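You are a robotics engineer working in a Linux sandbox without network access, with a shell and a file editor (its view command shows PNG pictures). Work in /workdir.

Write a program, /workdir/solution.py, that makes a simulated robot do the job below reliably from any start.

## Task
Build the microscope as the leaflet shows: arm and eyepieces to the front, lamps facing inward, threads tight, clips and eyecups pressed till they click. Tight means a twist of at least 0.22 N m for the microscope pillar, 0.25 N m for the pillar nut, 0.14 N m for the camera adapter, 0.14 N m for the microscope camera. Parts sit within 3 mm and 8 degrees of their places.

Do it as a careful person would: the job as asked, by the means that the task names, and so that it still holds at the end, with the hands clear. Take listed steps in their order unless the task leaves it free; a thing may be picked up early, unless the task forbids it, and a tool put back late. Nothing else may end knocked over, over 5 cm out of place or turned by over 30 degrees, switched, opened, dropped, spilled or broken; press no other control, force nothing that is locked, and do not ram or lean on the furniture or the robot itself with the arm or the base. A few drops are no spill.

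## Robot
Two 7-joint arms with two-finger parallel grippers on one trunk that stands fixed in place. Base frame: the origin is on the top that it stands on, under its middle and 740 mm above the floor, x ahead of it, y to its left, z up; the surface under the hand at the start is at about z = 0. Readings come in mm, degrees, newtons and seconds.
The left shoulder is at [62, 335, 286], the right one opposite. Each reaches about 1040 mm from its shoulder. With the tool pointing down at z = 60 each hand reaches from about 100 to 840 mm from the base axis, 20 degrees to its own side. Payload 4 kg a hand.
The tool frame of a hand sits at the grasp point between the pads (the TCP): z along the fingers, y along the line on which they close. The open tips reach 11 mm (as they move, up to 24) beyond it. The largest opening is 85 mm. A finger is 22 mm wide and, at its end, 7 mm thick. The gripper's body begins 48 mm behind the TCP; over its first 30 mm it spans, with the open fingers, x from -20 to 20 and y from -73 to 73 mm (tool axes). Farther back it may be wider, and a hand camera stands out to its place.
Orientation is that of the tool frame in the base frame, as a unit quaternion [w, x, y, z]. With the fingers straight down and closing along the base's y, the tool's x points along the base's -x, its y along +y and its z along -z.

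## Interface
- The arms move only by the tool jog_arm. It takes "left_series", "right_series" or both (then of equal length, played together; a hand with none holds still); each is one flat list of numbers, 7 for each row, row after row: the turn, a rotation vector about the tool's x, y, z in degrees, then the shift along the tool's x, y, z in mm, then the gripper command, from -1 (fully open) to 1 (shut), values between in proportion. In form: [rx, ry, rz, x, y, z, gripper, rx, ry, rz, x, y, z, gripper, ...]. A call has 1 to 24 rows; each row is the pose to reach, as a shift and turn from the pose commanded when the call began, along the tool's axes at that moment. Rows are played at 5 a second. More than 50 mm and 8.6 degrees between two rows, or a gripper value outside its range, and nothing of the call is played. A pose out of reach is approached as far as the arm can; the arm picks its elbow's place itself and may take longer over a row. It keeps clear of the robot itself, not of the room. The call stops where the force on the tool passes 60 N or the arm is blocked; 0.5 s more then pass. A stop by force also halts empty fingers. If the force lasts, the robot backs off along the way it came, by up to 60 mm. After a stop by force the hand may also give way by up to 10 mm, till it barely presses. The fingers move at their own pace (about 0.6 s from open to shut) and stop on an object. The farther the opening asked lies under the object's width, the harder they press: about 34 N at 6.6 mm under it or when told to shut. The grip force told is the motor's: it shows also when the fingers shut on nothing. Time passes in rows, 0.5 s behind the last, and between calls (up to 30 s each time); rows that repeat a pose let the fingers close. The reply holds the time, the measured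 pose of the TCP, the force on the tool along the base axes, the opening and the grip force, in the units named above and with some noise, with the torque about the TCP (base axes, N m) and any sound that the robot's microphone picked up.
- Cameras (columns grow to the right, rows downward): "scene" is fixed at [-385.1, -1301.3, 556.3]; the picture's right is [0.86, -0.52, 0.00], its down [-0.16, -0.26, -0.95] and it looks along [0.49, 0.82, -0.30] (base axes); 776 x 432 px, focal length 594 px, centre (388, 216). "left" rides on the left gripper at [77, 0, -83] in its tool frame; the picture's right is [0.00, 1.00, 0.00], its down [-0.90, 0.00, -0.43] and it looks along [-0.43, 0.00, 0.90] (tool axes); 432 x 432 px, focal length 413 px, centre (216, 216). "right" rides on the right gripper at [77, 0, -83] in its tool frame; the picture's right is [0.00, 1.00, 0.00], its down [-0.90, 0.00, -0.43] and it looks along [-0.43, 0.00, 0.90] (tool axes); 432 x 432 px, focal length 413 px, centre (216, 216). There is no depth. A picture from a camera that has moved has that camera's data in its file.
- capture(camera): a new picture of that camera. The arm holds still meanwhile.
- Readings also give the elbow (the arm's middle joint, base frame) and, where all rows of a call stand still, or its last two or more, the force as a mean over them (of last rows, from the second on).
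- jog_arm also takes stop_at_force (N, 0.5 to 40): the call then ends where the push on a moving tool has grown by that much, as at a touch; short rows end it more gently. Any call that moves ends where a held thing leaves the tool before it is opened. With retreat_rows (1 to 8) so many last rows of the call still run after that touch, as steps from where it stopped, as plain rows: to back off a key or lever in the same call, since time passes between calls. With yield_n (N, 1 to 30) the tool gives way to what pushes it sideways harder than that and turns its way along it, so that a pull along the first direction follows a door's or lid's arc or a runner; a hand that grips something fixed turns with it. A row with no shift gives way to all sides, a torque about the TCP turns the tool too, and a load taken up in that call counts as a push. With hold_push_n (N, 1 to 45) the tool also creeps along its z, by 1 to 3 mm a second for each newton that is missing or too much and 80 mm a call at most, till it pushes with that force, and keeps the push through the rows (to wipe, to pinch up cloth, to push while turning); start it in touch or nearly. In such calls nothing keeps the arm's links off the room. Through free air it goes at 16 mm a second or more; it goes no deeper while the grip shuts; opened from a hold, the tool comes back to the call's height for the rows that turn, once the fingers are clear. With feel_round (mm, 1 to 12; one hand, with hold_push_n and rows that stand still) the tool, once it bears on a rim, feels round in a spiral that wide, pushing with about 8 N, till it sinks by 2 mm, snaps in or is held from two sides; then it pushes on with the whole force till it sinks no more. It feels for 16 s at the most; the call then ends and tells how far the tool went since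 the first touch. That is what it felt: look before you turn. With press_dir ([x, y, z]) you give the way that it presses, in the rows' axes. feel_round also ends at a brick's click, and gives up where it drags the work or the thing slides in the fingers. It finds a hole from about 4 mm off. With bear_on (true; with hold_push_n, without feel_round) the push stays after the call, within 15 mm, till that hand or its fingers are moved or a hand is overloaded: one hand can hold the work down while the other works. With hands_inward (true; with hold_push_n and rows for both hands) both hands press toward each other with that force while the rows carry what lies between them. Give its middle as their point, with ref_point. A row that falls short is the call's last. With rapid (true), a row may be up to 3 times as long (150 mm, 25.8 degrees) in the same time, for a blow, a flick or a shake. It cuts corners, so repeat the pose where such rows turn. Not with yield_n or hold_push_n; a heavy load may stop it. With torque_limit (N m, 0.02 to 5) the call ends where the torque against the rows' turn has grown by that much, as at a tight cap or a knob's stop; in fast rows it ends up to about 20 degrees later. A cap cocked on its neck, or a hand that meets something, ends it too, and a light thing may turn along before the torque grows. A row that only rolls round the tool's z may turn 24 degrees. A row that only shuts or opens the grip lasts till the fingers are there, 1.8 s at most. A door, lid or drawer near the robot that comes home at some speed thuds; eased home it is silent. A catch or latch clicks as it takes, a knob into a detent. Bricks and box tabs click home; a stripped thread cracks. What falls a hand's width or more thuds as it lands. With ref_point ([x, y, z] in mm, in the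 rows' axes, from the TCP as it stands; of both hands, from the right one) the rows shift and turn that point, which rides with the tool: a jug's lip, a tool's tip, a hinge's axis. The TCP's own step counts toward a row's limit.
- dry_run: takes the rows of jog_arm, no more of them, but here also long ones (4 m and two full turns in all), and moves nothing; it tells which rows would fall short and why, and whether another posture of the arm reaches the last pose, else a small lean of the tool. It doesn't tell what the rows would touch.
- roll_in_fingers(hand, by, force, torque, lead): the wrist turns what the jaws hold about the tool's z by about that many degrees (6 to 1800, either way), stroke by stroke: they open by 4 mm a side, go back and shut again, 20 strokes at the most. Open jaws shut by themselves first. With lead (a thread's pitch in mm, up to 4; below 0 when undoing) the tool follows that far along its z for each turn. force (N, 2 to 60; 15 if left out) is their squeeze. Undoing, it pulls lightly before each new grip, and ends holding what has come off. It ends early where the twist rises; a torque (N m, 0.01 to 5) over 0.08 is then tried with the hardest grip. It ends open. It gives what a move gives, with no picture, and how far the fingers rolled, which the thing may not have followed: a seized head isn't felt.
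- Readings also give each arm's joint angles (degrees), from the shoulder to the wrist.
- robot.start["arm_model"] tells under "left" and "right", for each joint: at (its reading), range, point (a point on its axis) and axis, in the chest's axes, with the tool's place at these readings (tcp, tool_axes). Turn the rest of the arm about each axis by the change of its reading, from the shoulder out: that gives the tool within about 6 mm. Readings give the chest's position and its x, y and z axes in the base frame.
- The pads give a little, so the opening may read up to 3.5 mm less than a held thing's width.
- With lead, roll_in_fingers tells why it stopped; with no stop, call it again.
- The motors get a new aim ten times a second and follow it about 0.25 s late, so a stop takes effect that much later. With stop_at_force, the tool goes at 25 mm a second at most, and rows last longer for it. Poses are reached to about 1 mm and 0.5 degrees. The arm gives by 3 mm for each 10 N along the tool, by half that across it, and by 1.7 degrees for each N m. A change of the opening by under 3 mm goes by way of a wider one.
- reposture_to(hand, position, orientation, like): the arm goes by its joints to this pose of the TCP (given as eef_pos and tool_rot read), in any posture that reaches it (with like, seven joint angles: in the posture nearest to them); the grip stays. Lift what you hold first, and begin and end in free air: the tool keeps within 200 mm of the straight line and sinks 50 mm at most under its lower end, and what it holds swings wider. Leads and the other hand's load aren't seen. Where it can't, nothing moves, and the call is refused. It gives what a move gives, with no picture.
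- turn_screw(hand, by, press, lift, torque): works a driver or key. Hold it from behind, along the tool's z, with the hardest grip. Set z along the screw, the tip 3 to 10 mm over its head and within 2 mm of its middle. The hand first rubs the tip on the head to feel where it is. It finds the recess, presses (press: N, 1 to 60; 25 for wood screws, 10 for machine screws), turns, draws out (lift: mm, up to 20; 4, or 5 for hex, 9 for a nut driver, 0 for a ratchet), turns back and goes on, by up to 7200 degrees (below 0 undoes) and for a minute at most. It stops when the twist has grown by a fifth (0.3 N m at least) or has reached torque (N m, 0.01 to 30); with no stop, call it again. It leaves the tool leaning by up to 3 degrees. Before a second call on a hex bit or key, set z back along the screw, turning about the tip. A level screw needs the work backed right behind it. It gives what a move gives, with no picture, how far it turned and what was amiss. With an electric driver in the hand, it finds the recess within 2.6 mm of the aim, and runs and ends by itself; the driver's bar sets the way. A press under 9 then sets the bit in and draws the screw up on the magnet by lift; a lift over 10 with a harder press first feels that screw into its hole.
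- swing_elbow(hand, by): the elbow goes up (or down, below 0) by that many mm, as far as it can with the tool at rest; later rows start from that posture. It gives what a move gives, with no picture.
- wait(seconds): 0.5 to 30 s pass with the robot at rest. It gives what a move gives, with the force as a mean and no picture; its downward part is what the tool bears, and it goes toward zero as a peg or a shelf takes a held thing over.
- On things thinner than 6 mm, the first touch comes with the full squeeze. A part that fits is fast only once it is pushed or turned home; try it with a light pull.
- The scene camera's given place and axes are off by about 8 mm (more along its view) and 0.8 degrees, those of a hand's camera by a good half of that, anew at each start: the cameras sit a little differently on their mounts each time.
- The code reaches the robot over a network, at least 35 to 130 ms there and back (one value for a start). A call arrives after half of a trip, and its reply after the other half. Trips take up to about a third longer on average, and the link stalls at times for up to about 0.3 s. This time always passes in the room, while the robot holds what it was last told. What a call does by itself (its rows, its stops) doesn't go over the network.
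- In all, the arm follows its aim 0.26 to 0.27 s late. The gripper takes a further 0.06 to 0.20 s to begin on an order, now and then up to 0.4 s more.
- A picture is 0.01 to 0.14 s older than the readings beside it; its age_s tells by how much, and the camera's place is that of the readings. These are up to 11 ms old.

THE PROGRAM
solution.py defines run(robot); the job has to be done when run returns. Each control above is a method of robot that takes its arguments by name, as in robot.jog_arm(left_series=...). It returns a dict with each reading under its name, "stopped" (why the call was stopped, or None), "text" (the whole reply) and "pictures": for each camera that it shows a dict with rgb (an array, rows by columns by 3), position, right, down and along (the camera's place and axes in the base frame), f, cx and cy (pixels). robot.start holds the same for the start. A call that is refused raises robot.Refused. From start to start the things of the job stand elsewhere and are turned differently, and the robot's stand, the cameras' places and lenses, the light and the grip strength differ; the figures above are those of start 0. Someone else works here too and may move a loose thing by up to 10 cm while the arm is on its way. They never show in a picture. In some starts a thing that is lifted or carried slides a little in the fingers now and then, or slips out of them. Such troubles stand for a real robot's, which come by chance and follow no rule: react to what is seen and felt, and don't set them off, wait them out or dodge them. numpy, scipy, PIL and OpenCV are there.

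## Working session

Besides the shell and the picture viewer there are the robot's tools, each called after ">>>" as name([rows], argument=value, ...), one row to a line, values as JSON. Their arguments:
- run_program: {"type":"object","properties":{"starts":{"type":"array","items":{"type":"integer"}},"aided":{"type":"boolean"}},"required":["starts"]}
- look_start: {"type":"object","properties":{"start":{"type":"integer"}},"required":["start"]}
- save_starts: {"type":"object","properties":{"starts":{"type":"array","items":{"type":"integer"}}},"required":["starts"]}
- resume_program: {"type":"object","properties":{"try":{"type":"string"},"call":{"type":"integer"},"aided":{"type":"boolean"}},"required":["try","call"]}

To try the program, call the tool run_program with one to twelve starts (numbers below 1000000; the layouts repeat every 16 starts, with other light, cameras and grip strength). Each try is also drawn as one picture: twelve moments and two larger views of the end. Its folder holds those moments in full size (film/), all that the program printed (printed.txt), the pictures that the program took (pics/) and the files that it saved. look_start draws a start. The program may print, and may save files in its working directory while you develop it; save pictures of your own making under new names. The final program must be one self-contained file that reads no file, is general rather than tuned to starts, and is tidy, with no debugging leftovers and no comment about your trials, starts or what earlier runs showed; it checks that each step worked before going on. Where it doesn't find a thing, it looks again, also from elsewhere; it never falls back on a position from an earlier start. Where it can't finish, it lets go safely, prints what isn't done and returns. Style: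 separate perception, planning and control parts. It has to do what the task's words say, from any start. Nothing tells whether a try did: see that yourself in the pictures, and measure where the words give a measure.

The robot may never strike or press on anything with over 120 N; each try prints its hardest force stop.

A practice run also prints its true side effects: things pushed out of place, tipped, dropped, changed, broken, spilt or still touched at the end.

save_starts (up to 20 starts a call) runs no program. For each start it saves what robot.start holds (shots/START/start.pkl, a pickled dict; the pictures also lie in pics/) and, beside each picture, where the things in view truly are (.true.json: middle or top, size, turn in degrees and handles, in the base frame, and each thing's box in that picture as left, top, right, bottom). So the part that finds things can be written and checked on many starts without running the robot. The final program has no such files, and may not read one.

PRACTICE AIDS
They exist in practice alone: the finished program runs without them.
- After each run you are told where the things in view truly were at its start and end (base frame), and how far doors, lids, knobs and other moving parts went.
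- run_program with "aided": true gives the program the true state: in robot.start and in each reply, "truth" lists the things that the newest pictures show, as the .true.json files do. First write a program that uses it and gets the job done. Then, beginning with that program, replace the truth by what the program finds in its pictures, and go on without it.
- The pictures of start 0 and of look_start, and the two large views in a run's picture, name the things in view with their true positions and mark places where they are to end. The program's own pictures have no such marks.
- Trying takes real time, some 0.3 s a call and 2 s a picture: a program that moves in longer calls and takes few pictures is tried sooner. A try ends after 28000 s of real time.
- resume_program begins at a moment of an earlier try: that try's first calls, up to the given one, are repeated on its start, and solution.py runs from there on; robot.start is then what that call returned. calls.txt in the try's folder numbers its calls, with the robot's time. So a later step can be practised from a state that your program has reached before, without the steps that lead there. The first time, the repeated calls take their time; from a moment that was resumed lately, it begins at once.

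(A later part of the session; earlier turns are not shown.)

```bash
cd /workdir; wc -l src/*; cat tmp/v7.py; cat mk.py
```

```text
    19 src/00_head.py
   219 src/10_geometry.py
   270 src/20_models.py
   332 src/30_vision.py
    92 src/34_calibration.py
   643 src/36_finding.py
   542 src/50_planning.py
   183 src/60_control.py
   322 src/62_crew.py
   499 src/64_fitter.py
   242 src/70_job.py
  3363 total
exec(open('/workdir/dev.py').read())
import subprocess
ims=[]
for f in sorted(glob.glob('/workdir/runs/03[7-9]*/log.txt')):
    R=f.split('/')[3]; last=None
    for l in open(f):
        w=l.split()
        if len(w)>3 and w[2]=='hold': last=w[-1]
        if len(w)>3 and w[2:4]==['in','hand']: first=w[-1]
        if len(w)>3 and w[2]=='slid':
            B0,V0,_=kept(R,first); B,V,_=kept(R,last); kind=[k for k,m in MESHES.items() if m is B.mesh][0]
            if kind not in A: continue
            t0=V0[0].own_parts[0].pose; t1=V[0].own_parts[0].pose
            contact=apply(inverse(B0.pose)@t0,[0,0,12.]); I=Imprint(B0,V0[0],t0,contact,[]); t=time.time(); J=I.after_slide(V[0],t1,[])
            print(R,last,kind,' '.join(w[3:-1]),'->',to_twist(inverse(I.load)@J.load),'%.2f %.1fs'%(J.support,time.time()-t),flush=True)
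            ims.append(draw(Body(B.mesh,t1@J.load),V[0],pad=25,size=260))
sheet(ims,cols=6)
"""mk.py [final] [resume=path] [stop=text] [fails=n] [extra.py]"""
import sys,glob,re
opt=dict(a.split('=',1) for a in sys.argv[1:] if '=' in a)
src=''.join(open(f).read() for f in sorted(glob.glob('/workdir/src/*.py')))
if 'final' in sys.argv:
    src=''.join(l.replace('#PROD ','') for l in src.splitlines(True) if not l.rstrip().endswith('#DEV'))
else:
    src+=f"\nRESUME={opt.get('resume')!r}; STOP_AT={opt.get('stop')!r}; MAX_FAILS={opt.get('fails',99)}; DROPS={opt.get('drop')!r}\n"+open('/workdir/overlay.py').read()
    src+=''.join(open(a).read() for a in sys.argv[1:] if a.endswith('.py'))
compile(src,'solution.py','exec'); open('/workdir/solution.py','w').write(src); print(len(src.splitlines()),'lines')
```

```bash
cd /workdir; cat src/70_job.py
```

```text
# ======================================================================
# The job
# ======================================================================

class Job:
    """Follows the leaflet."""

    ATTEMPTS = 20
    PILLAR_GIVE = 60.0      # degrees that the pillar turns on for each N m

    HEAD_START = 3.0        # degrees that the head is set short while it has threads to bear, which drag it along

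    # For the parts that can be turned in their seats: how far they may stay askew, and the most twist to use.
    STRAIGHTENING = {'clip': (3.0, 0.15), 'arm': (1.2, 0.6), 'head': (1.5, 0.15)}

    def __init__(self, robot):
        self.crew = Crew(robot)
        self.desk, self.planner, self.fitter = self.crew.desk, self.crew.planner, Fitter(self.crew)
        self.twists = {}

    def tasks(self):
        """The name of each thing to do, and how to do it."""
        for step in STEPS:
            yield f'fit the {step.name}', partial(self.build, step)
            if step.kind == 'pillar':
                yield 'make sure that the pillar is tight', self.tighten_pillar
            if step.kind == 'clip':
                yield f'straighten the {step.name}', partial(self.straighten, step.name, step.name)
            if step.click:
                yield f'make sure that the {step.name} holds', partial(self.secure, step)
            if step.kind == 'nut':
                yield 'turn the arm to the front', partial(self.straighten, 'focus arm', 'focus arm')
            if step.kind in ('head', 'adapter'):
                yield f'straighten the head by the {step.name}', partial(
                    self.straighten, 'viewing head', step.name, self.HEAD_START, tolerance=2.5)
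            if step.kind == 'camera':
                yield 'turn the head to the front', partial(self.straighten, 'viewing head', 'camera')
        yield 'make sure that the arm points to the front', partial(self.straighten, 'focus arm', 'zoom body', tolerance=3.0)
        yield 'make sure that the head points to the front', partial(self.straighten, 'viewing head', 'camera')

    def run(self):
        tasks = list(self.tasks())
        try:
            if not resume(self, tasks):  #DEV
              self.crew.get_ready(); self.crew.take_stock()  #DEV
            #PROD self.crew.get_ready()
            #PROD self.crew.take_stock()
            while tasks:
                checkpoint(self, tasks)  #DEV
                self.insist(*tasks[0])
                tasks.pop(0)
        except (Trouble, self.crew.refusal) as trouble:
            print(f'Giving up: {trouble}.')
        self.clear_away()
        undone = [name for name, _ in tasks] + [
            f'get the {step.name} tight' for step in STEPS
            if step.name in self.twists and self.twists[step.name] < step.thread.needed]
        log('twists', self.twists)  #DEV
        print(f'Not done: {", ".join(undone)}.' if undone else 'The microscope is built.')

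    def insist(self, name, task):
        self.planner.start_afresh()
        patience = self.ATTEMPTS
        while patience > 0:
            try:
                self.fitter.free_hand()
                if self.desk.base_in_doubt:
                    self.crew.find_base()
                return task()
            except (Trouble, self.crew.refusal) as trouble:
                print(f'Trying to {name}: {trouble}.')
                patience -= 3 if isinstance(trouble, NotFound) else 1
                fail_fast(self)  #DEV
        raise Trouble(f'could not {name}')

    def clear_away(self):
        parking = (partial(self.crew.park, hand) for hand in self.crew.hands.values())
        for action in (self.fitter.free_hand, self.fitter.abandon, *parking):
            try:
                action()
            except (Trouble, self.crew.refusal) as trouble:
                print(f'Clearing away: {trouble}.')

    def seat_of(self, step):
        """Where a part is to go.  The arm is set a little short, by as much as the nut will turn the pillar on."""
        lack = max(NUT_THREAD.stages[-1][0] - self.twists.get('pillar', 0), 0)
        short = {'arm': min(0.5 + self.PILLAR_GIVE * lack, 6.5), 'head': self.HEAD_START}.get(step.kind, 0)
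        return self.desk.built[step.onto].pose @ turn('z', short) @ step.seat

    def build(self, step):
        fitter, desk = self.fitter, self.desk
        part = self.crew.find_in_guide(step) if desk.missing()[step.kind] else None
        if part and self.is_home(step, part):
            desk.built[step.name] = part
            return
        if desk.missing()[step.kind] or desk.lost:
            self.crew.find_missing()
        goal = self.take_up(step, part) if part else self.bring(step)
        fitter.seat(goal, min(step.rest, fitter.hold.height_over(goal)) if part and step.thread else step.rest)
        if step.click:
            fitter.click(goal)
        if step.thread:
            self.twists[step.name] = fitter.screw(goal, step.thread)
        part = fitter.hold.part
        part.pose = self.seat_of(step) if SYMMETRY[step.kind] != 360 else goal
        if step.kind == 'camera':
            part.pose = level_pose(fitter.hold.body.pose, part.pose[2, 3])
        desk.built[step.name] = part
        fitter.let_go()
        if not (step.thread or self.crew.clicked):
            self.verify(step)

    def height_in_guide(self, step, part):
        return (inverse(self.seat_of(step)) @ part.pose)[2, 3]

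    def is_home(self, step, part):
        """Whether a part that is seen in its guide surely needs no more work."""
        fastened = not step.thread and (not step.click or self.crew.clicked)
        return fastened and part.quality > Desk.SURE and self.height_in_guide(step, part) < 1.5

    def bring(self, step):
        """Brings a part into the mouth of its guide; returns the pose in which it is to end.
        A lamp that can't be brought there rightly turned is first set in crosswise, and taken anew."""
        fitter = self.fitter
        self.crew.sounds.clear()
        for yaws in ((0, 90, 180, 270) if step.kind == 'lamp' else (0,), (0,)):
            seat = self.seat_of(step)
            guides = [Station(seat @ turn('z', yaw), seat[:3, 2] * (step.depth + 15), fee=5.0 * bool(yaw),
                              threaded=bool(step.thread)) for yaw in yaws]
            transfer = fitter.fetch(step.kind, guides)
            goal = self.insert(step, inverse(seat) @ transfer.goal)
            if transfer.end.station is guides[0]:
                break
            fitter.seat(goal, step.rest)
            fitter.hold.part.pose = goal
            fitter.let_go()
        return goal

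    def insert(self, step, spin):
        """Brings the held part into the mouth of its guide, turned from its seat by a spin; returns its goal."""
        fitter = self.fitter
        for offsets in fitter.PROBES:
            views = [fitter.carry(self.seat_of(step) @ spin @ shift(z=step.depth + height)) for height in (65, 30)]
            self.crew.locate(step.onto, views)
            goal = self.seat_of(step) @ spin
            if fitter.enter(goal, step, offsets):
                return goal
            fitter.lift(goal, step.depth + 30)
        self.desk.base_in_doubt = True
        raise Trouble(f'the {step.kind} does not find its opening')

    def take_up(self, step, part):
        """Grips a part that is in its guide already; returns the pose in which it is to end."""
        seat = self.seat_of(step)
        try:
            self.take_hold(part, GRIPS[step.kind][:1], threaded=bool(step.thread))
            self.fitter.note_load()
        finally:
            if self.desk.held is None:
                self.desk.forget(part)
        return seat @ level_pose(inverse(seat) @ part.pose)

    def take_hold(self, part, grips, threaded=False, sweep=0.0):
        """Grips a part that stays on the microscope, after a look at it, with room to turn it by a sweep."""
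        station = Station(part.pose, part.pose[:3, 2], threaded=threaded, part=part, sweep=sweep)
        transfer = self.fitter.choose(partial(self.planner.hold, station, grips), part)
        if transfer is None:
            raise OutOfReach(f'no hand can take hold of the {part.kind}')
        view = self.fitter.approach(transfer)
        for name in [name for name, other in self.desk.built.items() if other is part]:
            self.crew.locate(name, [view], loose=True)
        self.fitter.grip(transfer)

    def verify(self, step):
        """Checks that a part has stayed in its seat, with a second look if the first leaves a doubt."""
        desk, part, view = self.desk, self.desk.built[step.name], self.fitter.last_view
        fit = fit_pose(part, [view], [1, 1, 2, 0.5, 0.5, 3 * bool(SYMMETRY[part.kind])], near(desk.things(), part), part.pose)
        log('after', to_twist(inverse(part.pose) @ fit.pose), fit.support, round(fit.length), keep=(Body(part.mesh, fit.pose), view))  #DEV
        if fit.support > 0.35 and fit.length > 60 and (inverse(part.pose) @ fit.pose)[2, 3] < 3:
            return
        del desk.built[step.name]
        desk.forget(part)
        found = self.crew.find_in_guide(step, 0.3)
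        if found is None or self.height_in_guide(step, found) > 2.5:
            if found:
                desk.forget(found)
            raise Trouble(f'the {step.kind} has not stayed in its seat')
        desk.built[step.name] = found

    def secure(self, step):
        """Presses a part home again if it was heard to pop out of its catch."""
        part = self.desk.built[step.name]
        for _ in range(3):
            if not self.crew.popped:
                return
            self.take_hold(part, GRIPS[step.kind][:1])
            self.fitter.click(part.pose)
            self.fitter.let_go()
        raise Trouble(f'the {step.kind} does not stay in its catch')

    def tighten_pillar(self):
        """Where the fingers have slipped early on the pillar's shaft, its wide foot gives them more leverage."""
        pillar, twist, stages = self.desk.built['pillar'], self.twists['pillar'], PILLAR_THREAD.stages
        if twist < PILLAR_THREAD.enough:
            with contextlib.suppress(OutOfReach):
                self.take_hold(pillar, (PILLAR_FOOT,), sweep=Fitter.LAST_STROKE)
                self.twists['pillar'] = max(twist, self.fitter.tighten(pillar.pose[:3, 3].copy(), stages))
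                self.fitter.let_go()

    def skew_of(self, name):
        """How far a built part is turned from the base's front, counterclockwise, after a look at it."""
        part, base = self.desk.built[name], self.desk.built['base']
        if not self.crew.locate(name, [self.fitter.last_view], loose=True):
            self.crew.locate(name, self.crew.look_round(part.middle, 170 + 2 * part.mesh.radius, (-45, 45)), loose=True)
        log('skew', name, wrap(heading(part.pose[:3, 0]) - heading(base.pose[:3, 0])))  #DEV
        return wrap(heading(part.pose[:3, 0]) - heading(base.pose[:3, 0]))

    def straighten(self, name, handle, aim=0.0, tolerance=None):
        """Turns a built part about its axis till it points to the front, or to an aim beside that.
        The handle is the part itself or one that is fast on it."""
        part, handle = self.desk.built[name], self.desk.built[handle]
        usual_tolerance, torque = self.STRAIGHTENING[part.kind]
        for _ in range(3):
            skew = self.skew_of(name) - aim
            if abs(skew) < (tolerance or usual_tolerance):
                return
            try:
                self.take_hold(handle, GRIPS[handle.kind][:2], sweep=skew)
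            except OutOfReach:
                break
            turned = self.fitter.swivel(part.pose[:3, 3], skew, torque)
            self.desk.move_built(name, part.pose @ turn('z', -turned))
            self.fitter.let_go()
        if abs(self.skew_of(name)) > 6:
            raise Trouble(f'the {name} stays askew')


def run(robot):
    robot = Watched(robot)  #DEV
    Job(robot).run()
```

```bash
cd /workdir; cat src/64_fitter.py
```

```text
@dataclass
class Hold:
    """A part in a hand: the grasp, the part's pose in the tool frame, and how the hand's camera shows it."""
    hand: Hand
    part: Part
    grasp: Grasp
    opening: float
    load: np.ndarray
    imprint: Imprint = None
    target: Station = None      # where the part is to go, as long as it isn't in its guide

    @property
    def body(self):
        return Body(self.part.mesh, self.hand.pose @ self.load)

    @property
    def empty(self):
        return self.hand.width < 2.5 and not self.grasp.grip.thin

    @property
    def present_grasp(self):
        grasp = copy.copy(self.grasp)
        grasp.pose = inverse(self.load)
        return grasp

    def tool_for(self, pose):
        return pose @ inverse(self.load)

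    def height_over(self, goal):
        return (inverse(goal) @ self.body.pose)[2, 3]


class Carrier:
    """Takes parts, carries them and puts them down."""

    SLOW, BRISK = 1.2, 5.0      # mm for each row, where a touch is and isn't expected

    def __init__(self, crew):
        self.crew, self.desk, self.planner = crew, crew.desk, crew.planner
        self.hold = self.last_view = None
        self.tare = np.zeros(3)

    def failing_berth(self, transfer):
        """The berth of a transfer to which there is no route that the arm can follow, if there is one."""
        hand, start, end = self.crew.hands[transfer.side], transfer.start, transfer.end
        self.crew.park(self.crew.other(hand))
        part, poses = start.station.part, []
        loaded = np.vstack([hand_boxes(start.grasp.grip.width), load_box(part.mesh, inverse(start.grasp.pose))])
        legs = [(start, partial(self.crew.passage, hand, start.tool @ shift(z=-STAND_OFF), hand_boxes(85))),
                (end, partial(self.crew.route, hand, shift(*start.station.way) @ start.tool,
                              shift(*end.station.way) @ end.tool, loaded, [part], True))]
        for berth, find_route in legs[:1 if start.station is end.station else 2]:
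            route = find_route()
            poses += [*spaced(route, 11), berth.tool] if route else []
            if not route or not hand.reaches(poses):
                log('not reached', transfer.side, berth is start, berth.grasp.tilt, berth.grasp.azimuth, route and hand.robot.last_text)  #DEV
                return berth
        return None

    def workable(self, plan, rooms):
        """The best transfer of a plan that the arm can follow, or None."""
        for _ in range(10):
            transfer = plan(rooms)
            failing = transfer and self.failing_berth(transfer)
            if not failing:
                log_plan(transfer)  #DEV
                return transfer
            self.planner.shunned.append((transfer.side, failing.tool, np.inf))
        return None

    def choose(self, plan, part):
        """A transfer by a plan for a part, or None.  Loose parts that are in the way are moved first."""
        for _ in range(3):
            transfer = self.workable(plan, self.crew.rooms([part]))
            if transfer or not self.make_room(plan, part):
                break
        for slack in (0.0, 1.0, 2.0):
            transfer = transfer or self.workable(plan, self.crew.rooms([part], wary=False, slack=slack))
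        return transfer

    def make_room(self, plan, part):
        """Moves a loose part that hinders a plan to a free place; returns whether it could."""
        others = [other for other in self.desk.loose() if other is not part]
        ideal = plan(self.crew.rooms([part, *others]))
        if ideal is None:
            return False
        berths = ideal.start, ideal.end
        gaps = {other: min(berth.distance_from(other) for berth in berths) for other in others}
        for other in sorted((other for other in others if gaps[other] < 8), key=gaps.get):
            stops = self.crew.stops(other, steady_rests(other.kind), other.middle,
                                    [apply(berth.tool, [0, 0, z]) for berth in berths for z in (0, -150)])
            transfer = self.workable(partial(self.planner.transfer, other.kind, station_of(other), [], stops),
                                     self.crew.rooms([other]))
            if transfer:
                self.take(transfer)
                self.put_down(transfer.goal)
                return True
        return False

    def plan_for(self, part, guides):
        """The plan that brings a part to the first of some guides.  The others may serve as stops."""
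        between_both = [330, np.clip((part.middle[1] + guides[0].pose[1, 3]) / 2, -250, 100)]
        stops = self.crew.stops(part, steady_rests(part.kind), between_both) + guides[1:]
        return partial(self.planner.transfer, part.kind, station_of(part), stops, guides[:1])

    def easiest(self, kind, guides):
        """The loose part of a kind that is brought to its guide most easily."""
        def effort(part):
            transfer = self.plan_for(part, guides)(self.crew.rooms([part]))
            return transfer.cost if transfer else np.inf

        parts = [part for part in self.desk.loose() if part.kind == kind]
        if not parts:
            raise NotFound(f'the {kind} is not to be seen')
        return min(parts, key=effort) if len(parts) > 1 else parts[0]

    def fetch(self, kind, guides):
        """Takes a loose part of a kind so that it can be brought to one of the guides; returns that transfer."""
        part = self.easiest(kind, guides)
        for _ in range(5):
            if part.lean > 8 or part.quality < Desk.LIKELY:
                part = self.crew.inspect(part)
            transfer = self.choose(self.plan_for(part, guides), part)
            if transfer is None:
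                part.quality = 0
                self.tip_over(part)
                raise Trouble(f'no hand can bring the {kind} to its place from where it lay')
            self.take(transfer)
            if transfer.end.station in guides:
                self.hold.opening = transfer.end.opening
                return transfer
            self.put_down(transfer.goal)
        raise Trouble(f'the {kind} could not be handed on')

    def tip_over(self, part):
        """Lets a part that lies awkwardly tip on to another side, on a free place; returns whether a hand could."""
        stops = self.crew.stops(part, tipping_rests(part), part.middle, count=2)
        transfer = self.choose(partial(self.planner.transfer, part.kind, station_of(part), [], stops), part)
        if transfer:
            self.take(transfer)
            self.put_down(transfer.goal)
            self.desk.forget(part)
        return bool(transfer)

    def approach(self, transfer):
        """Brings the open hand before the part that it is to take; returns a view from there."""
        hand = self.crew.hands[transfer.side]
        hand.aim_fingers(85)
        self.crew.travel(hand, transfer.start.tool @ shift(z=-STAND_OFF))
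        return hand.look()

    def take(self, transfer):
        """Looks at a part once more, grips it and lifts it."""
        station, part = transfer.start.station, transfer.start.station.part
        view = self.approach(transfer)
        self.desk.review([view], part)
        log('seen', part.kind, to_twist(inverse(station.pose) @ part.pose), part.quality, keep=(part, view))  #DEV
        if self.desk.lost or gap(station.pose, part.pose)[0] > 5:
            raise Trouble('a part has been moved')
        self.grip(transfer)
        self.note_load()
        self.hold.target = Station(transfer.goal, transfer.end.station.way, transfer.end.station.floor)
        if self.hold.hand.slide(station.way, self.BRISK, stop_at_force=WEIGHTS[part.kind] + 7) and not self.hold.empty:
            self.desk.held = None
            raise Trouble(f'the {part.kind} did not come up freely')
        self.require_hold()

    def grip(self, transfer):
        """Comes in from the stand-off, ready to stop at a touch, and shuts the fingers on the part."""
        hand, grasp, part = self.crew.hands[transfer.side], transfer.start.grasp, transfer.start.station.part
        tool = part.pose @ grasp.pose
        before = tool @ shift(z=max(apply(inverse(grasp.pose), part.mesh.cloud)[:, 2].min(), -40) - 29)
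        hand.aim_fingers(transfer.start.opening)
        self.hold = Hold(hand, part, grasp, transfer.start.opening, inverse(grasp.pose))
        hand.glide(before, 20)
        hand.settle(before, 0.8)
        self.tare = hand.read('mean force')
        if not hand.glide(tool, self.BRISK, stop_at_force=6):
            hand.settle(tool)
        elif gap(hand.pose, tool)[0] > 3:
            raise Trouble(f'the fingers met something on the way to the {part.kind}')
        self.ease_off(1.5)
        hand.set_opening(0)
        log('grip', hand.width, hand.read('finger_force'), hand.read('mean force'), to_twist(inverse(tool) @ hand.pose))  #DEV
        if abs(hand.width - grasp.grip.width) > 4:
            raise Trouble(f'the fingers missed the {part.kind}')
        centred = to_twist(inverse(hand.pose) @ tool) * [1, 0, 1, 0, 1, 0]
        self.hold.load = from_twist(centred) @ inverse(grasp.pose)

    def note_load(self):
        """Notes that the gripped part goes with the hand from now on, and how it shows there."""
        hold = self.hold
        view = hold.hand.look()
        self.desk.held = hold.part
        hold.imprint = Imprint(hold.body, view, hold.hand.pose, hold.grasp.contact, near(self.desk.things(), hold.part, 50))
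        log('in hand', to_twist(inverse(hold.load) @ hold.imprint.load), hold.imprint.support, keep=(Body(hold.part.mesh, hold.hand.pose @ hold.imprint.load), view))  #DEV

    def require_hold(self):
        if self.hold.empty:
            raise Trouble(f'the {self.hold.part.kind} has slipped out of the fingers')

    def check_hold(self):
        """Looks whether the part has slid in the fingers, and notes its new place there; returns the view."""
        hold = self.hold
        view, tool, before = hold.hand.look(), hold.hand.pose, hold.imprint
        self.require_hold()
        others = near(self.desk.things(), hold.body, 50)
        share = before.share(view, tool, others)
        log('hold', share, hold.hand.width, keep=(hold.body, view))  #DEV
        if share < 0.3:
            hold.imprint = before.after_slide(view, tool, others)
            distance, angle = gap(*(imprint.load @ shift(*hold.grasp.contact) for imprint in (before, hold.imprint)))
            hold.load = hold.imprint.load @ inverse(before.load) @ hold.load
            log('slid', to_twist(inverse(before.load) @ hold.imprint.load), before.support, hold.imprint.support, keep=(hold.body, view))  #DEV
            print(f'The {hold.part.kind} has slid in the fingers by {distance:.0f} mm and {angle:.0f} degrees.')
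            hindered = angle > 4 and hold.target and not self.berth_at([hold.target])
            if hindered or hold.imprint.support < min(0.42, 0.85 * before.support):
                raise Trouble(f'the {hold.part.kind} sits badly in the fingers')
        view.own_parts.append(hold.body)
        return view

    def berth_at(self, stations):
        """The best berth at one of some stations for the held part as it sits in the fingers, or None."""
        hold = self.hold
        plan = partial(self.planner.delivery, hold.part.kind, hold.hand.side, hold.present_grasp, stations)
        return plan(self.crew.rooms()) or plan(self.crew.rooms(wary=False, slack=1.0))

    def carry(self, pose):
        """Brings the held part to a pose, and returns a view from there."""
        hold = self.hold
        inject_drop(self, pose)  #DEV
        self.crew.travel(hold.hand, hold.tool_for(pose), load_box(hold.part.mesh, hold.load))
        return self.check_hold()

    def hover(self, pose):
        """Brings the held part exactly to a pose nearby; returns whether it got there without a touch."""
        hand, tool = self.hold.hand, self.hold.tool_for(pose)
        free = not hand.glide(tool, self.BRISK, stop_at_force=5)
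        if free:
            hand.settle(tool)
            self.tare = hand.read('mean force')
        self.require_hold()
        return free

    def ease_off(self, push):
        """Draws back along the fingers as far as they press harder than a push."""
        hand = self.hold.hand
        excess = (hand.rest() - self.tare) @ -hand.pose[:3, 2] - push
        if excess > 0.7:
            hand.glide(hand.pose @ shift(z=-0.3 * excess))

    def let_go(self):
        """Eases off, opens the fingers, draws back and takes a view from there."""
        hand = self.hold.hand
        self.ease_off(WEIGHTS[self.hold.part.kind] + 1.5)
        hand.set_opening(max(self.hold.opening, hand.width))
        self.hold = self.desk.held = None
        hand.glide(hand.pose @ shift(z=-STAND_OFF), 20)
        hand.set_opening(85)
        self.last_view = hand.look()

    def put_down(self, pose):
        """Lays the held part on the desk."""
        hold = self.hold
        self.carry(shift(z=35) @ pose)
        if self.hover(shift(z=5) @ pose):
            hold.hand.slide(-12 * UP, self.SLOW, stop_at_force=2.5)
        hold.part.pose, hold.opening = pose, hold.grasp.opening()
        self.let_go()
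        if hold.part.plumb:
            self.desk.review([self.last_view], hold.part)
        if hold.part not in self.desk.parts:
            raise Trouble(f'the {hold.part.kind} has not stayed where it was put')

    def set_aside(self):
        """Lets the held part down on a free place till it touches, however it may sit in the fingers."""
        hold, hand = self.hold, self.hold.hand
        hand.slide(25 * unit(UP - hand.pose[:3, 2]), self.BRISK, stop_at_force=10)
        rests = [*steady_rests(hold.part.kind), (laid(hold.part.mesh, hold.part.pose), 15.0)]
        berth = self.berth_at(self.crew.stops(hold.part, rests, hold.body.middle))
        if berth is None:
            hold.load = inverse(hold.grasp.pose)
            berth = self.berth_at([station_of(hold.part)])
        if berth is None:
            raise Trouble(f'there is no free place for the {hold.part.kind}')
        try:
            self.crew.travel(hand, shift(z=30) @ berth.tool, load_box(hold.part.mesh, hold.load) + [-10, 10])
        except Trouble:
            self.planner.shunned.append((hand.side, berth.tool, np.inf))
            raise
        self.tare = hand.rest()
        hand.slide(-38 * UP, 2 * self.SLOW, stop_at_force=3)
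        hold.part.pose, hold.opening = hold.body.pose, berth.opening
        self.desk.forget(hold.part)
        self.let_go()

    def free_hand(self):
        """Ends a hold that a trouble has left.  A part that was carried has to be found anew."""
        hold = self.hold
        if hold is None:
            return
        hold.hand.rest()
        self.planner.failed.append(hold.grasp)
        if self.desk.held is None:
            self.planner.shunned.append((hold.hand.side, hold.part.pose @ hold.grasp.pose, 1.5))
            hold.part.quality = 0
            self.let_go()
        elif hold.empty or hold.target is None:
            hold.part.pose = hold.body.pose
            self.desk.forget(hold.part)
            self.let_go()
        else:
            self.set_aside()

    def abandon(self):
        """Lets a part that is still held down where it is, till it touches, and lets go."""
        if self.hold:
            self.tare = self.hold.hand.rest()
            self.hold.hand.slide(-(self.hold.body.cloud[:, 2].min() + 5) * UP, self.BRISK, stop_at_force=3)
            self.let_go()


class Fitter(Carrier):
    """Sets parts in their places: by feel, with a click, or on a thread."""

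    LAST_STROKE = 27.0      # degrees that a stage of tightening may take

    # Where to feel for an opening, round by round, with a new look before each round.
    PROBES = [[(0, 0)], [(0, 0), *ring(1.1, 6)], [(0, 0), *ring(2.2, 12)], [(0, 0), *ring(3.3, 16)]]

    @staticmethod
    def gentleness(goal):
        """A push at a slant turns the head, so it has to be lighter."""
        return 1.0 if goal[2, 2] > 0.9 else 0.6

    def lower(self, goal, height, stride):
        """Lowers the held part along the goal's axis to a height over it; returns whether it met something."""
        hold, share = self.hold, self.gentleness(goal)
        met = hold.hand.slide(goal[:3, 2] * (height - hold.height_over(goal)), stride * share, stop_at_force=3.5 * share)
        self.require_hold()
        log('  lower', height, bool(met), to_twist(inverse(goal) @ hold.body.pose))  #DEV
        return bool(met)

    def lift(self, goal, height):
        self.hold.hand.slide(goal[:3, 2] * (height - self.hold.height_over(goal)), self.BRISK, stop_at_force=15)
        self.require_hold()

    def give_way(self, goal):
        """Moves along with what pushes the held part sideways; returns whether there was such a push."""
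        hand, axis = self.hold.hand, goal[:3, 2]
        force = hand.rest() - self.tare
        sideways = force - axis * (force @ axis)
        log('  force', force @ goal[:3, :3], 'at', to_twist(inverse(goal) @ self.hold.body.pose))  #DEV
        if np.linalg.norm(sideways) < 1.8 * self.gentleness(goal):
            return False
        hand.slide(hand.deflection(sideways) + 0.2 * unit(sideways))
        return True

    def enter(self, goal, step, offsets):
        """Feels for the opening at some offsets from the goal's axis; returns whether the held part is in it."""
        hold, highest = self.hold, step.mouth
        if not self.hover(goal @ shift(z=step.depth + 3)) or (step.lead and self.lower(goal, step.mouth + 3, self.BRISK)):
            return False
        for offset in offsets:
            if not self.hover(goal @ shift(*offset, step.mouth + 3)):
                break
            for _ in range(3):
                met = self.lower(goal, max(step.mouth - 5, step.rest - 2.5), self.SLOW)
                highest = max(highest, hold.height_over(goal))
                inside = highest - min(2.5, 0.55 * (step.mouth - step.rest))
                if not met or hold.height_over(goal) < inside:
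                    hold.target = None
                    return True
                hold.hand.press(-goal[:3, 2], 5 * self.gentleness(goal))
                if not self.give_way(goal) and hold.height_over(goal) > inside:
                    break
            self.lift(goal, step.mouth + 3)
        return False

    def seat(self, goal, rest):
        """Lowers the held part down its guide till it bears at a height over the goal."""
        hold, jams = self.hold, 0
        while jams < 9:
            self.give_way(goal)
            height = hold.height_over(goal)
            if height < rest - 6:
                break
            if self.crew.clicked and height < rest + 4:
                return
            near_seat = height < rest + 6
            if self.lower(goal, *((min(height, rest) - 3, self.SLOW) if near_seat else (max(height - 45, rest + 4), self.BRISK))):
                hold.hand.press(-goal[:3, 2], (4 + jams) * self.gentleness(goal))
                if not self.give_way(goal) and hold.height_over(goal) < rest + 2.5:
                    return
                jams += 1
                if jams % 3 == 2:
                    self.check_hold()
        raise Trouble(f'the {hold.part.kind} does not come to its seat')

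    def click(self, goal):
        """Presses the held part ever harder till it clicks.  If nothing is heard, a light pull tells whether
        a clip is fast.  An eyecup would take its eyepiece along, so its depth has to tell."""
        hold, hand = self.hold, self.hold.hand
        for force in (4, 6, 8, 10, 12, 15, 18):
            if self.crew.clicked:
                return
            hand.press(-goal[:3, 2], force)
            self.give_way(goal)
        if not self.crew.clicked:
            self.ease_off(0)
            if hold.part.kind == 'clip':
                fast = hand.slide(2.5 * goal[:3, 2], 0.4, stop_at_force=2)
                hand.press(-goal[:3, 2], 8)
            else:
                fast = hold.height_over(goal) < 1.5
            if not fast:
                raise Trouble(f'the {hold.part.kind} does not click')
            self.crew.sounds.clear()

    def swivel(self, centre, degrees, torque):
        """Turns the held part clockwise about an upright axis, with no more than a twist; returns how far it went."""
        hand, turned = self.hold.hand, 0.0
        self.give_way(np.eye(4))
        before = heading(hand.pose[:3, 1])
        for _ in range(3):
            stopped = hand.twist(centre, degrees - turned, 0.8, torque_limit=torque)
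            self.give_way(np.eye(4))
            turned = wrap(before - heading(hand.pose[:3, 1]))
            log('  swivel', degrees, turned, hand.torque_about(centre), stopped)  #DEV
            if stopped or abs(degrees - turned) < 0.4:
                break
        return turned

    def follow_push(self, centre):
        """Shifts the noted centre of a thread toward where the part pushes the hand."""
        hand = self.hold.hand
        centre[:2] += 0.5 * hand.deflection(hand.read('ft_force'))[:2]

    def regrip(self, centre, back):
        """Opens the fingers, turns back about a thread, and grips the part anew where it stands at a centre."""
        hold, hand = self.hold, self.hold.hand
        hold.load, self.tare = inverse(hold.grasp.pose), np.zeros(3)
        place = shift(*centre + hand.deflection(hand.read('ft_force')))
        pace = 7 if hold.grasp.tilt else 12
        yaws = heading(hold.body.pose[:3, 0]) + np.linspace(0, back, int(np.ceil(abs(back) / pace)) + 1)
        poses = [hand.pose, *(place @ turn('z', yaw) @ hold.grasp.pose for yaw in [*yaws, yaws[-1], yaws[-1], yaws[-1]])]
        hand.play(poses, [85 if SYMMETRY[hold.part.kind] else hold.opening] * (len(poses) - 1) + [0])
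        self.require_hold()
        log('  regrip', hand.width, hand.read('finger_force'), hand.read('ft_force'), hand.pose[:3, 3] - centre)  #DEV
        self.follow_push(centre)

    def tighten(self, centre, stages):
        """Turns the held part on from stage to stage, each time with a new grip, till a twist isn't reached.
        Returns the last twist that was, or else the twist at which the fingers slipped."""
        hand, reached = self.hold.hand, 0.0
        for torque, push in stages:
            self.give_way(np.eye(4))
            before = heading(hand.pose[:3, 1])
            if push:
                hand.bear_down(push)
            stopped = hand.twist(centre, min(6 + 150 * (torque - max(reached, 0.1)), self.LAST_STROKE), 1.2,
                                 torque_limit=torque, **({'hold_push_n': push} if push else {}))
            log('  tighten', torque, bool(stopped), wrap(before - heading(hand.pose[:3, 1])), hand.read('torque'), hand.read('ft_force'), hand.pose[:3, 3] - centre, stopped)  #DEV
            if not stopped:
                return reached or min(hand.torque_about(centre), torque)
            reached = torque
            if torque < stages[-1][0]:
                self.regrip(centre, 0 if SYMMETRY[self.hold.part.kind] else wrap(before - heading(hand.pose[:3, 1])))
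        return reached

    def screw(self, goal, thread):
        """Runs the held part down its thread, slowly where that may end, and tightens it; returns the twist reached."""
        hand, centre = self.hold.hand, self.hold.body.pose[:3, 3]
        height = self.hold.height_over(goal)
        turns, height = (thread.turns, thread.start) if height > thread.start - 2.5 else (0, height)
        turned, twists, stalls = 0.0, [], 0
        while turned < 360 * (thread.turns + 2.5) and stalls < 5:
            before, room, free = hand.pose, max(90 - hand.roll, 8), 360 * turns - 70 - turned
            stroke, pace, push = (min(room, free), 10, thread.push) if free > 15 else (room, 3, thread.last_push)
            stopped = hand.twist(centre, stroke, pace, torque_limit=0.1, hold_push_n=push)
            made = wrap(heading(before[:3, 0]) - heading(hand.pose[:3, 0]) - 90) + 90
            turned, hindered = turned + made, not stopped and made < stroke - 20
            stalls = stalls + 1 if made < 25 else 0
            log('  stroke', round(turned), bool(stopped), hindered, hand.roll, self.hold.height_over(goal), hand.read('ft_force'), hand.read('torque'), hand.pose[:2, 3] - centre[:2], hindered and hand.readings['text'])  #DEV
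            self.follow_push(centre)
            centre[2] = goal[2, 3] + max(height - turned / 360 * thread.start / thread.turns, 0)
            if stopped or hindered or hand.roll > 60:
                self.regrip(centre, 90 * round((hand.roll + (0 if stopped else 90)) / 90))
            if hindered:
                hand.raise_elbow()
            if stopped:
                twists.append(self.tighten(centre, thread.stages))
                if twists[-1] >= thread.enough or sum(twist > 0.08 for twist in twists) > 2:
                    return max(twists)
                self.regrip(centre, 90 * round(hand.roll / 90))
                turned += 20
        raise Trouble(f'the {self.hold.part.kind} does not get tight')
```

```bash
cd /workdir; sed -i '2a A=sys.argv[1:]' tmp/v7.py; OMP_NUM_THREADS=1 timeout 500 python3 tmp/v7.py sleeve pillar zoom lamp arm head camera
```

```text
037_start84 k0361_21 lamp [-0.8 -0.3 -1.4 -0.15 1.82 0.1 ] 0.55 0.53 -> [-0.99 -0.39 -1.36 -0.22  1.96  0.13] 0.52 1.8s
037_start85 k0584_39 pillar [-4.76 0.68 -0.13 0.17 1. -0.02] 0.53 0.68 -> [-4.78  0.77  0.06  0.23  1.05 -0.02] 0.68 3.7s
037_start86 k1217_95 camera [ 0.01 0.84 -6.53 0.02 0.02 -0.16] 0.71 0.82 -> [ 0.    0.94 -6.38  0.    0.07 -0.19] 0.82 1.3s
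037_start88 k1239_95 camera [ 1.01 0.61 -4. 0.15 -0.08 -0.11] 0.73 0.82 -> [ 0.9   0.6  -3.89  0.14 -0.06 -0.12] 0.82 1.4s
037_start90 k0448_28 lamp [-0.46 0.34 1.17 2.41 0.3 0.19] 0.34 0.43 -> [-0.44  0.19  0.88  2.68  0.25  0.13] 0.43 2.2s
037_start90 k1336_104 camera [-0.79 -0.19 -2.62 -0.56 0.25 0.18] 0.73 0.80 -> [-0.79 -0.33 -2.51 -0.61  0.21  0.2 ] 0.80 1.2s
038_start103 k0818_44 lamp [-0.25 -0.21 -4.32 -0.19 1.75 0.17] 0.56 0.58 -> [-0.42 -0.2  -4.19 -0.18  1.89  0.16] 0.58 1.6s
038_start106 k0365_22 lamp [-1.58 0.28 -2.12 0.35 3.74 -0.42] 0.49 0.55 -> [-1.72  0.2  -2.03  0.37  3.91 -0.46] 0.55 1.2s
038_start108 k0601_32 lamp [ 0.17 -3.9 0.91 0.71 -0.01 -0.12] 0.29 0.53 -> [ 0.19 -3.93  0.79  0.74 -0.05 -0.12] 0.52 2.9s
038_start99 k0408_27 lamp [ 0.78 0.55 -4.1 0.36 4.51 -0.15] 0.41 0.64 -> [ 0.19  0.9  -3.12  0.45  1.94 -0.22] 0.61 1.3s
038_start99 k0991_79 head [ 0.29 -0.72 -3.64 0.03 0.1 1.87] 0.70 0.65 -> [ 0.48 -0.77 -3.59  0.03 -0.01  1.77] 0.65 4.6s
038_start99 k1245_105 camera [-0.19 0.48 -3.56 -0.4 0.15 -0.07] 0.69 0.81 -> [-0.18  0.35 -3.42 -0.44  0.21 -0.09] 0.81 1.3s
039_start111 k0465_33 pillar [ 0.02 -0.83 -5.05 -0.15 -0.06 0.01] 0.60 0.68 -> [-0.06 -0.9  -4.8  -0.09 -0.04 -0.  ] 0.68 3.4s
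039_start112 k0821_52 sleeve [-1.41 -0.35 -8.54 0.15 1.13 0.23] 0.83 0.44 -> [ -1.38  -0.86 -20.05  -0.41   0.87   0.38] 0.74 2.3s
039_start116 k0422_27 lamp [-0.21 -0.11 -3.89 -0.09 2.72 0.08] 0.51 0.60 -> [-0.29 -0.07 -3.58 -0.06  2.78  0.06] 0.60 1.6s
039_start116 k0632_45 arm [ 0.63 1.01 -6.89 2.02 -0.54 -0.12] 0.51 0.57 -> [ 0.62  0.81 -6.83  1.69 -0.54 -0.14] 0.57 4.8s
039_start116 k1168_94 camera [ -0.08 -0.43 -11.45 0.04 -0.8 -0.25] 0.65 0.79 -> [ -0.22  -0.45 -11.27   0.06  -0.78  -0.29] 0.79 1.3s
039_start117 k1013_71 zoom [-0.4 -0.54 -2.72 0.19 0.25 -0.27] 0.65 0.66 -> [-0.35 -0.53 -2.71  0.22  0.19 -0.29] 0.66 5.1s
039_start117 k1075_78 head [ 1.79 1.86 -7.3 1.58 -1.39 0.09] 0.67 0.66 -> [ 1.69  1.92 -7.26  1.63 -1.29 -0.01] 0.66 4.7s
039_start118 k0446_28 lamp [-0.37 0.13 0.92 0.02 3.73 0.01] 0.27 0.57 -> [ 2.07  0.59 -1.53 -0.05  2.71 -0.07] 0.55 1.5s
039_start118 k0594_40 sleeve [-0.22 0.98 -1.5 0.65 0.17 -0.13] 0.88 0.90 -> [-0.24  1.   -1.54  0.58  0.22 -0.14] 0.90 2.3s
039_start118 k1203_94 camera [ 0.45 -1.05 -3.89 -0.15 -0.02 -0.03] 0.72 0.81 -> [ 0.45 -1.17 -3.74 -0.16 -0.06 -0.09] 0.81 1.2s
039_start120 k0482_29 lamp [-18.3 0.09 -5.17 -0.46 38.51 0.4 ] 0.57 0.39 -> [-20.14  -0.31 -16.11  -0.65  37.28   0.99] 0.58 1.5s
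039_start120 k0639_39 lamp [-0.48 0.69 -0.24 -0.21 2.8 0.03] 0.51 0.57 -> [-0.27  0.72  0.34 -0.18  2.5   0.01] 0.56 3.3s
039_start120 k0935_62 sleeve [ 2.72 -0.05 -12.36 -0.29 -0.78 0.28] 0.83 0.50 -> [  2.34  -0.31 -22.23  -0.65  -0.02   0.27] 0.81 2.3s
```

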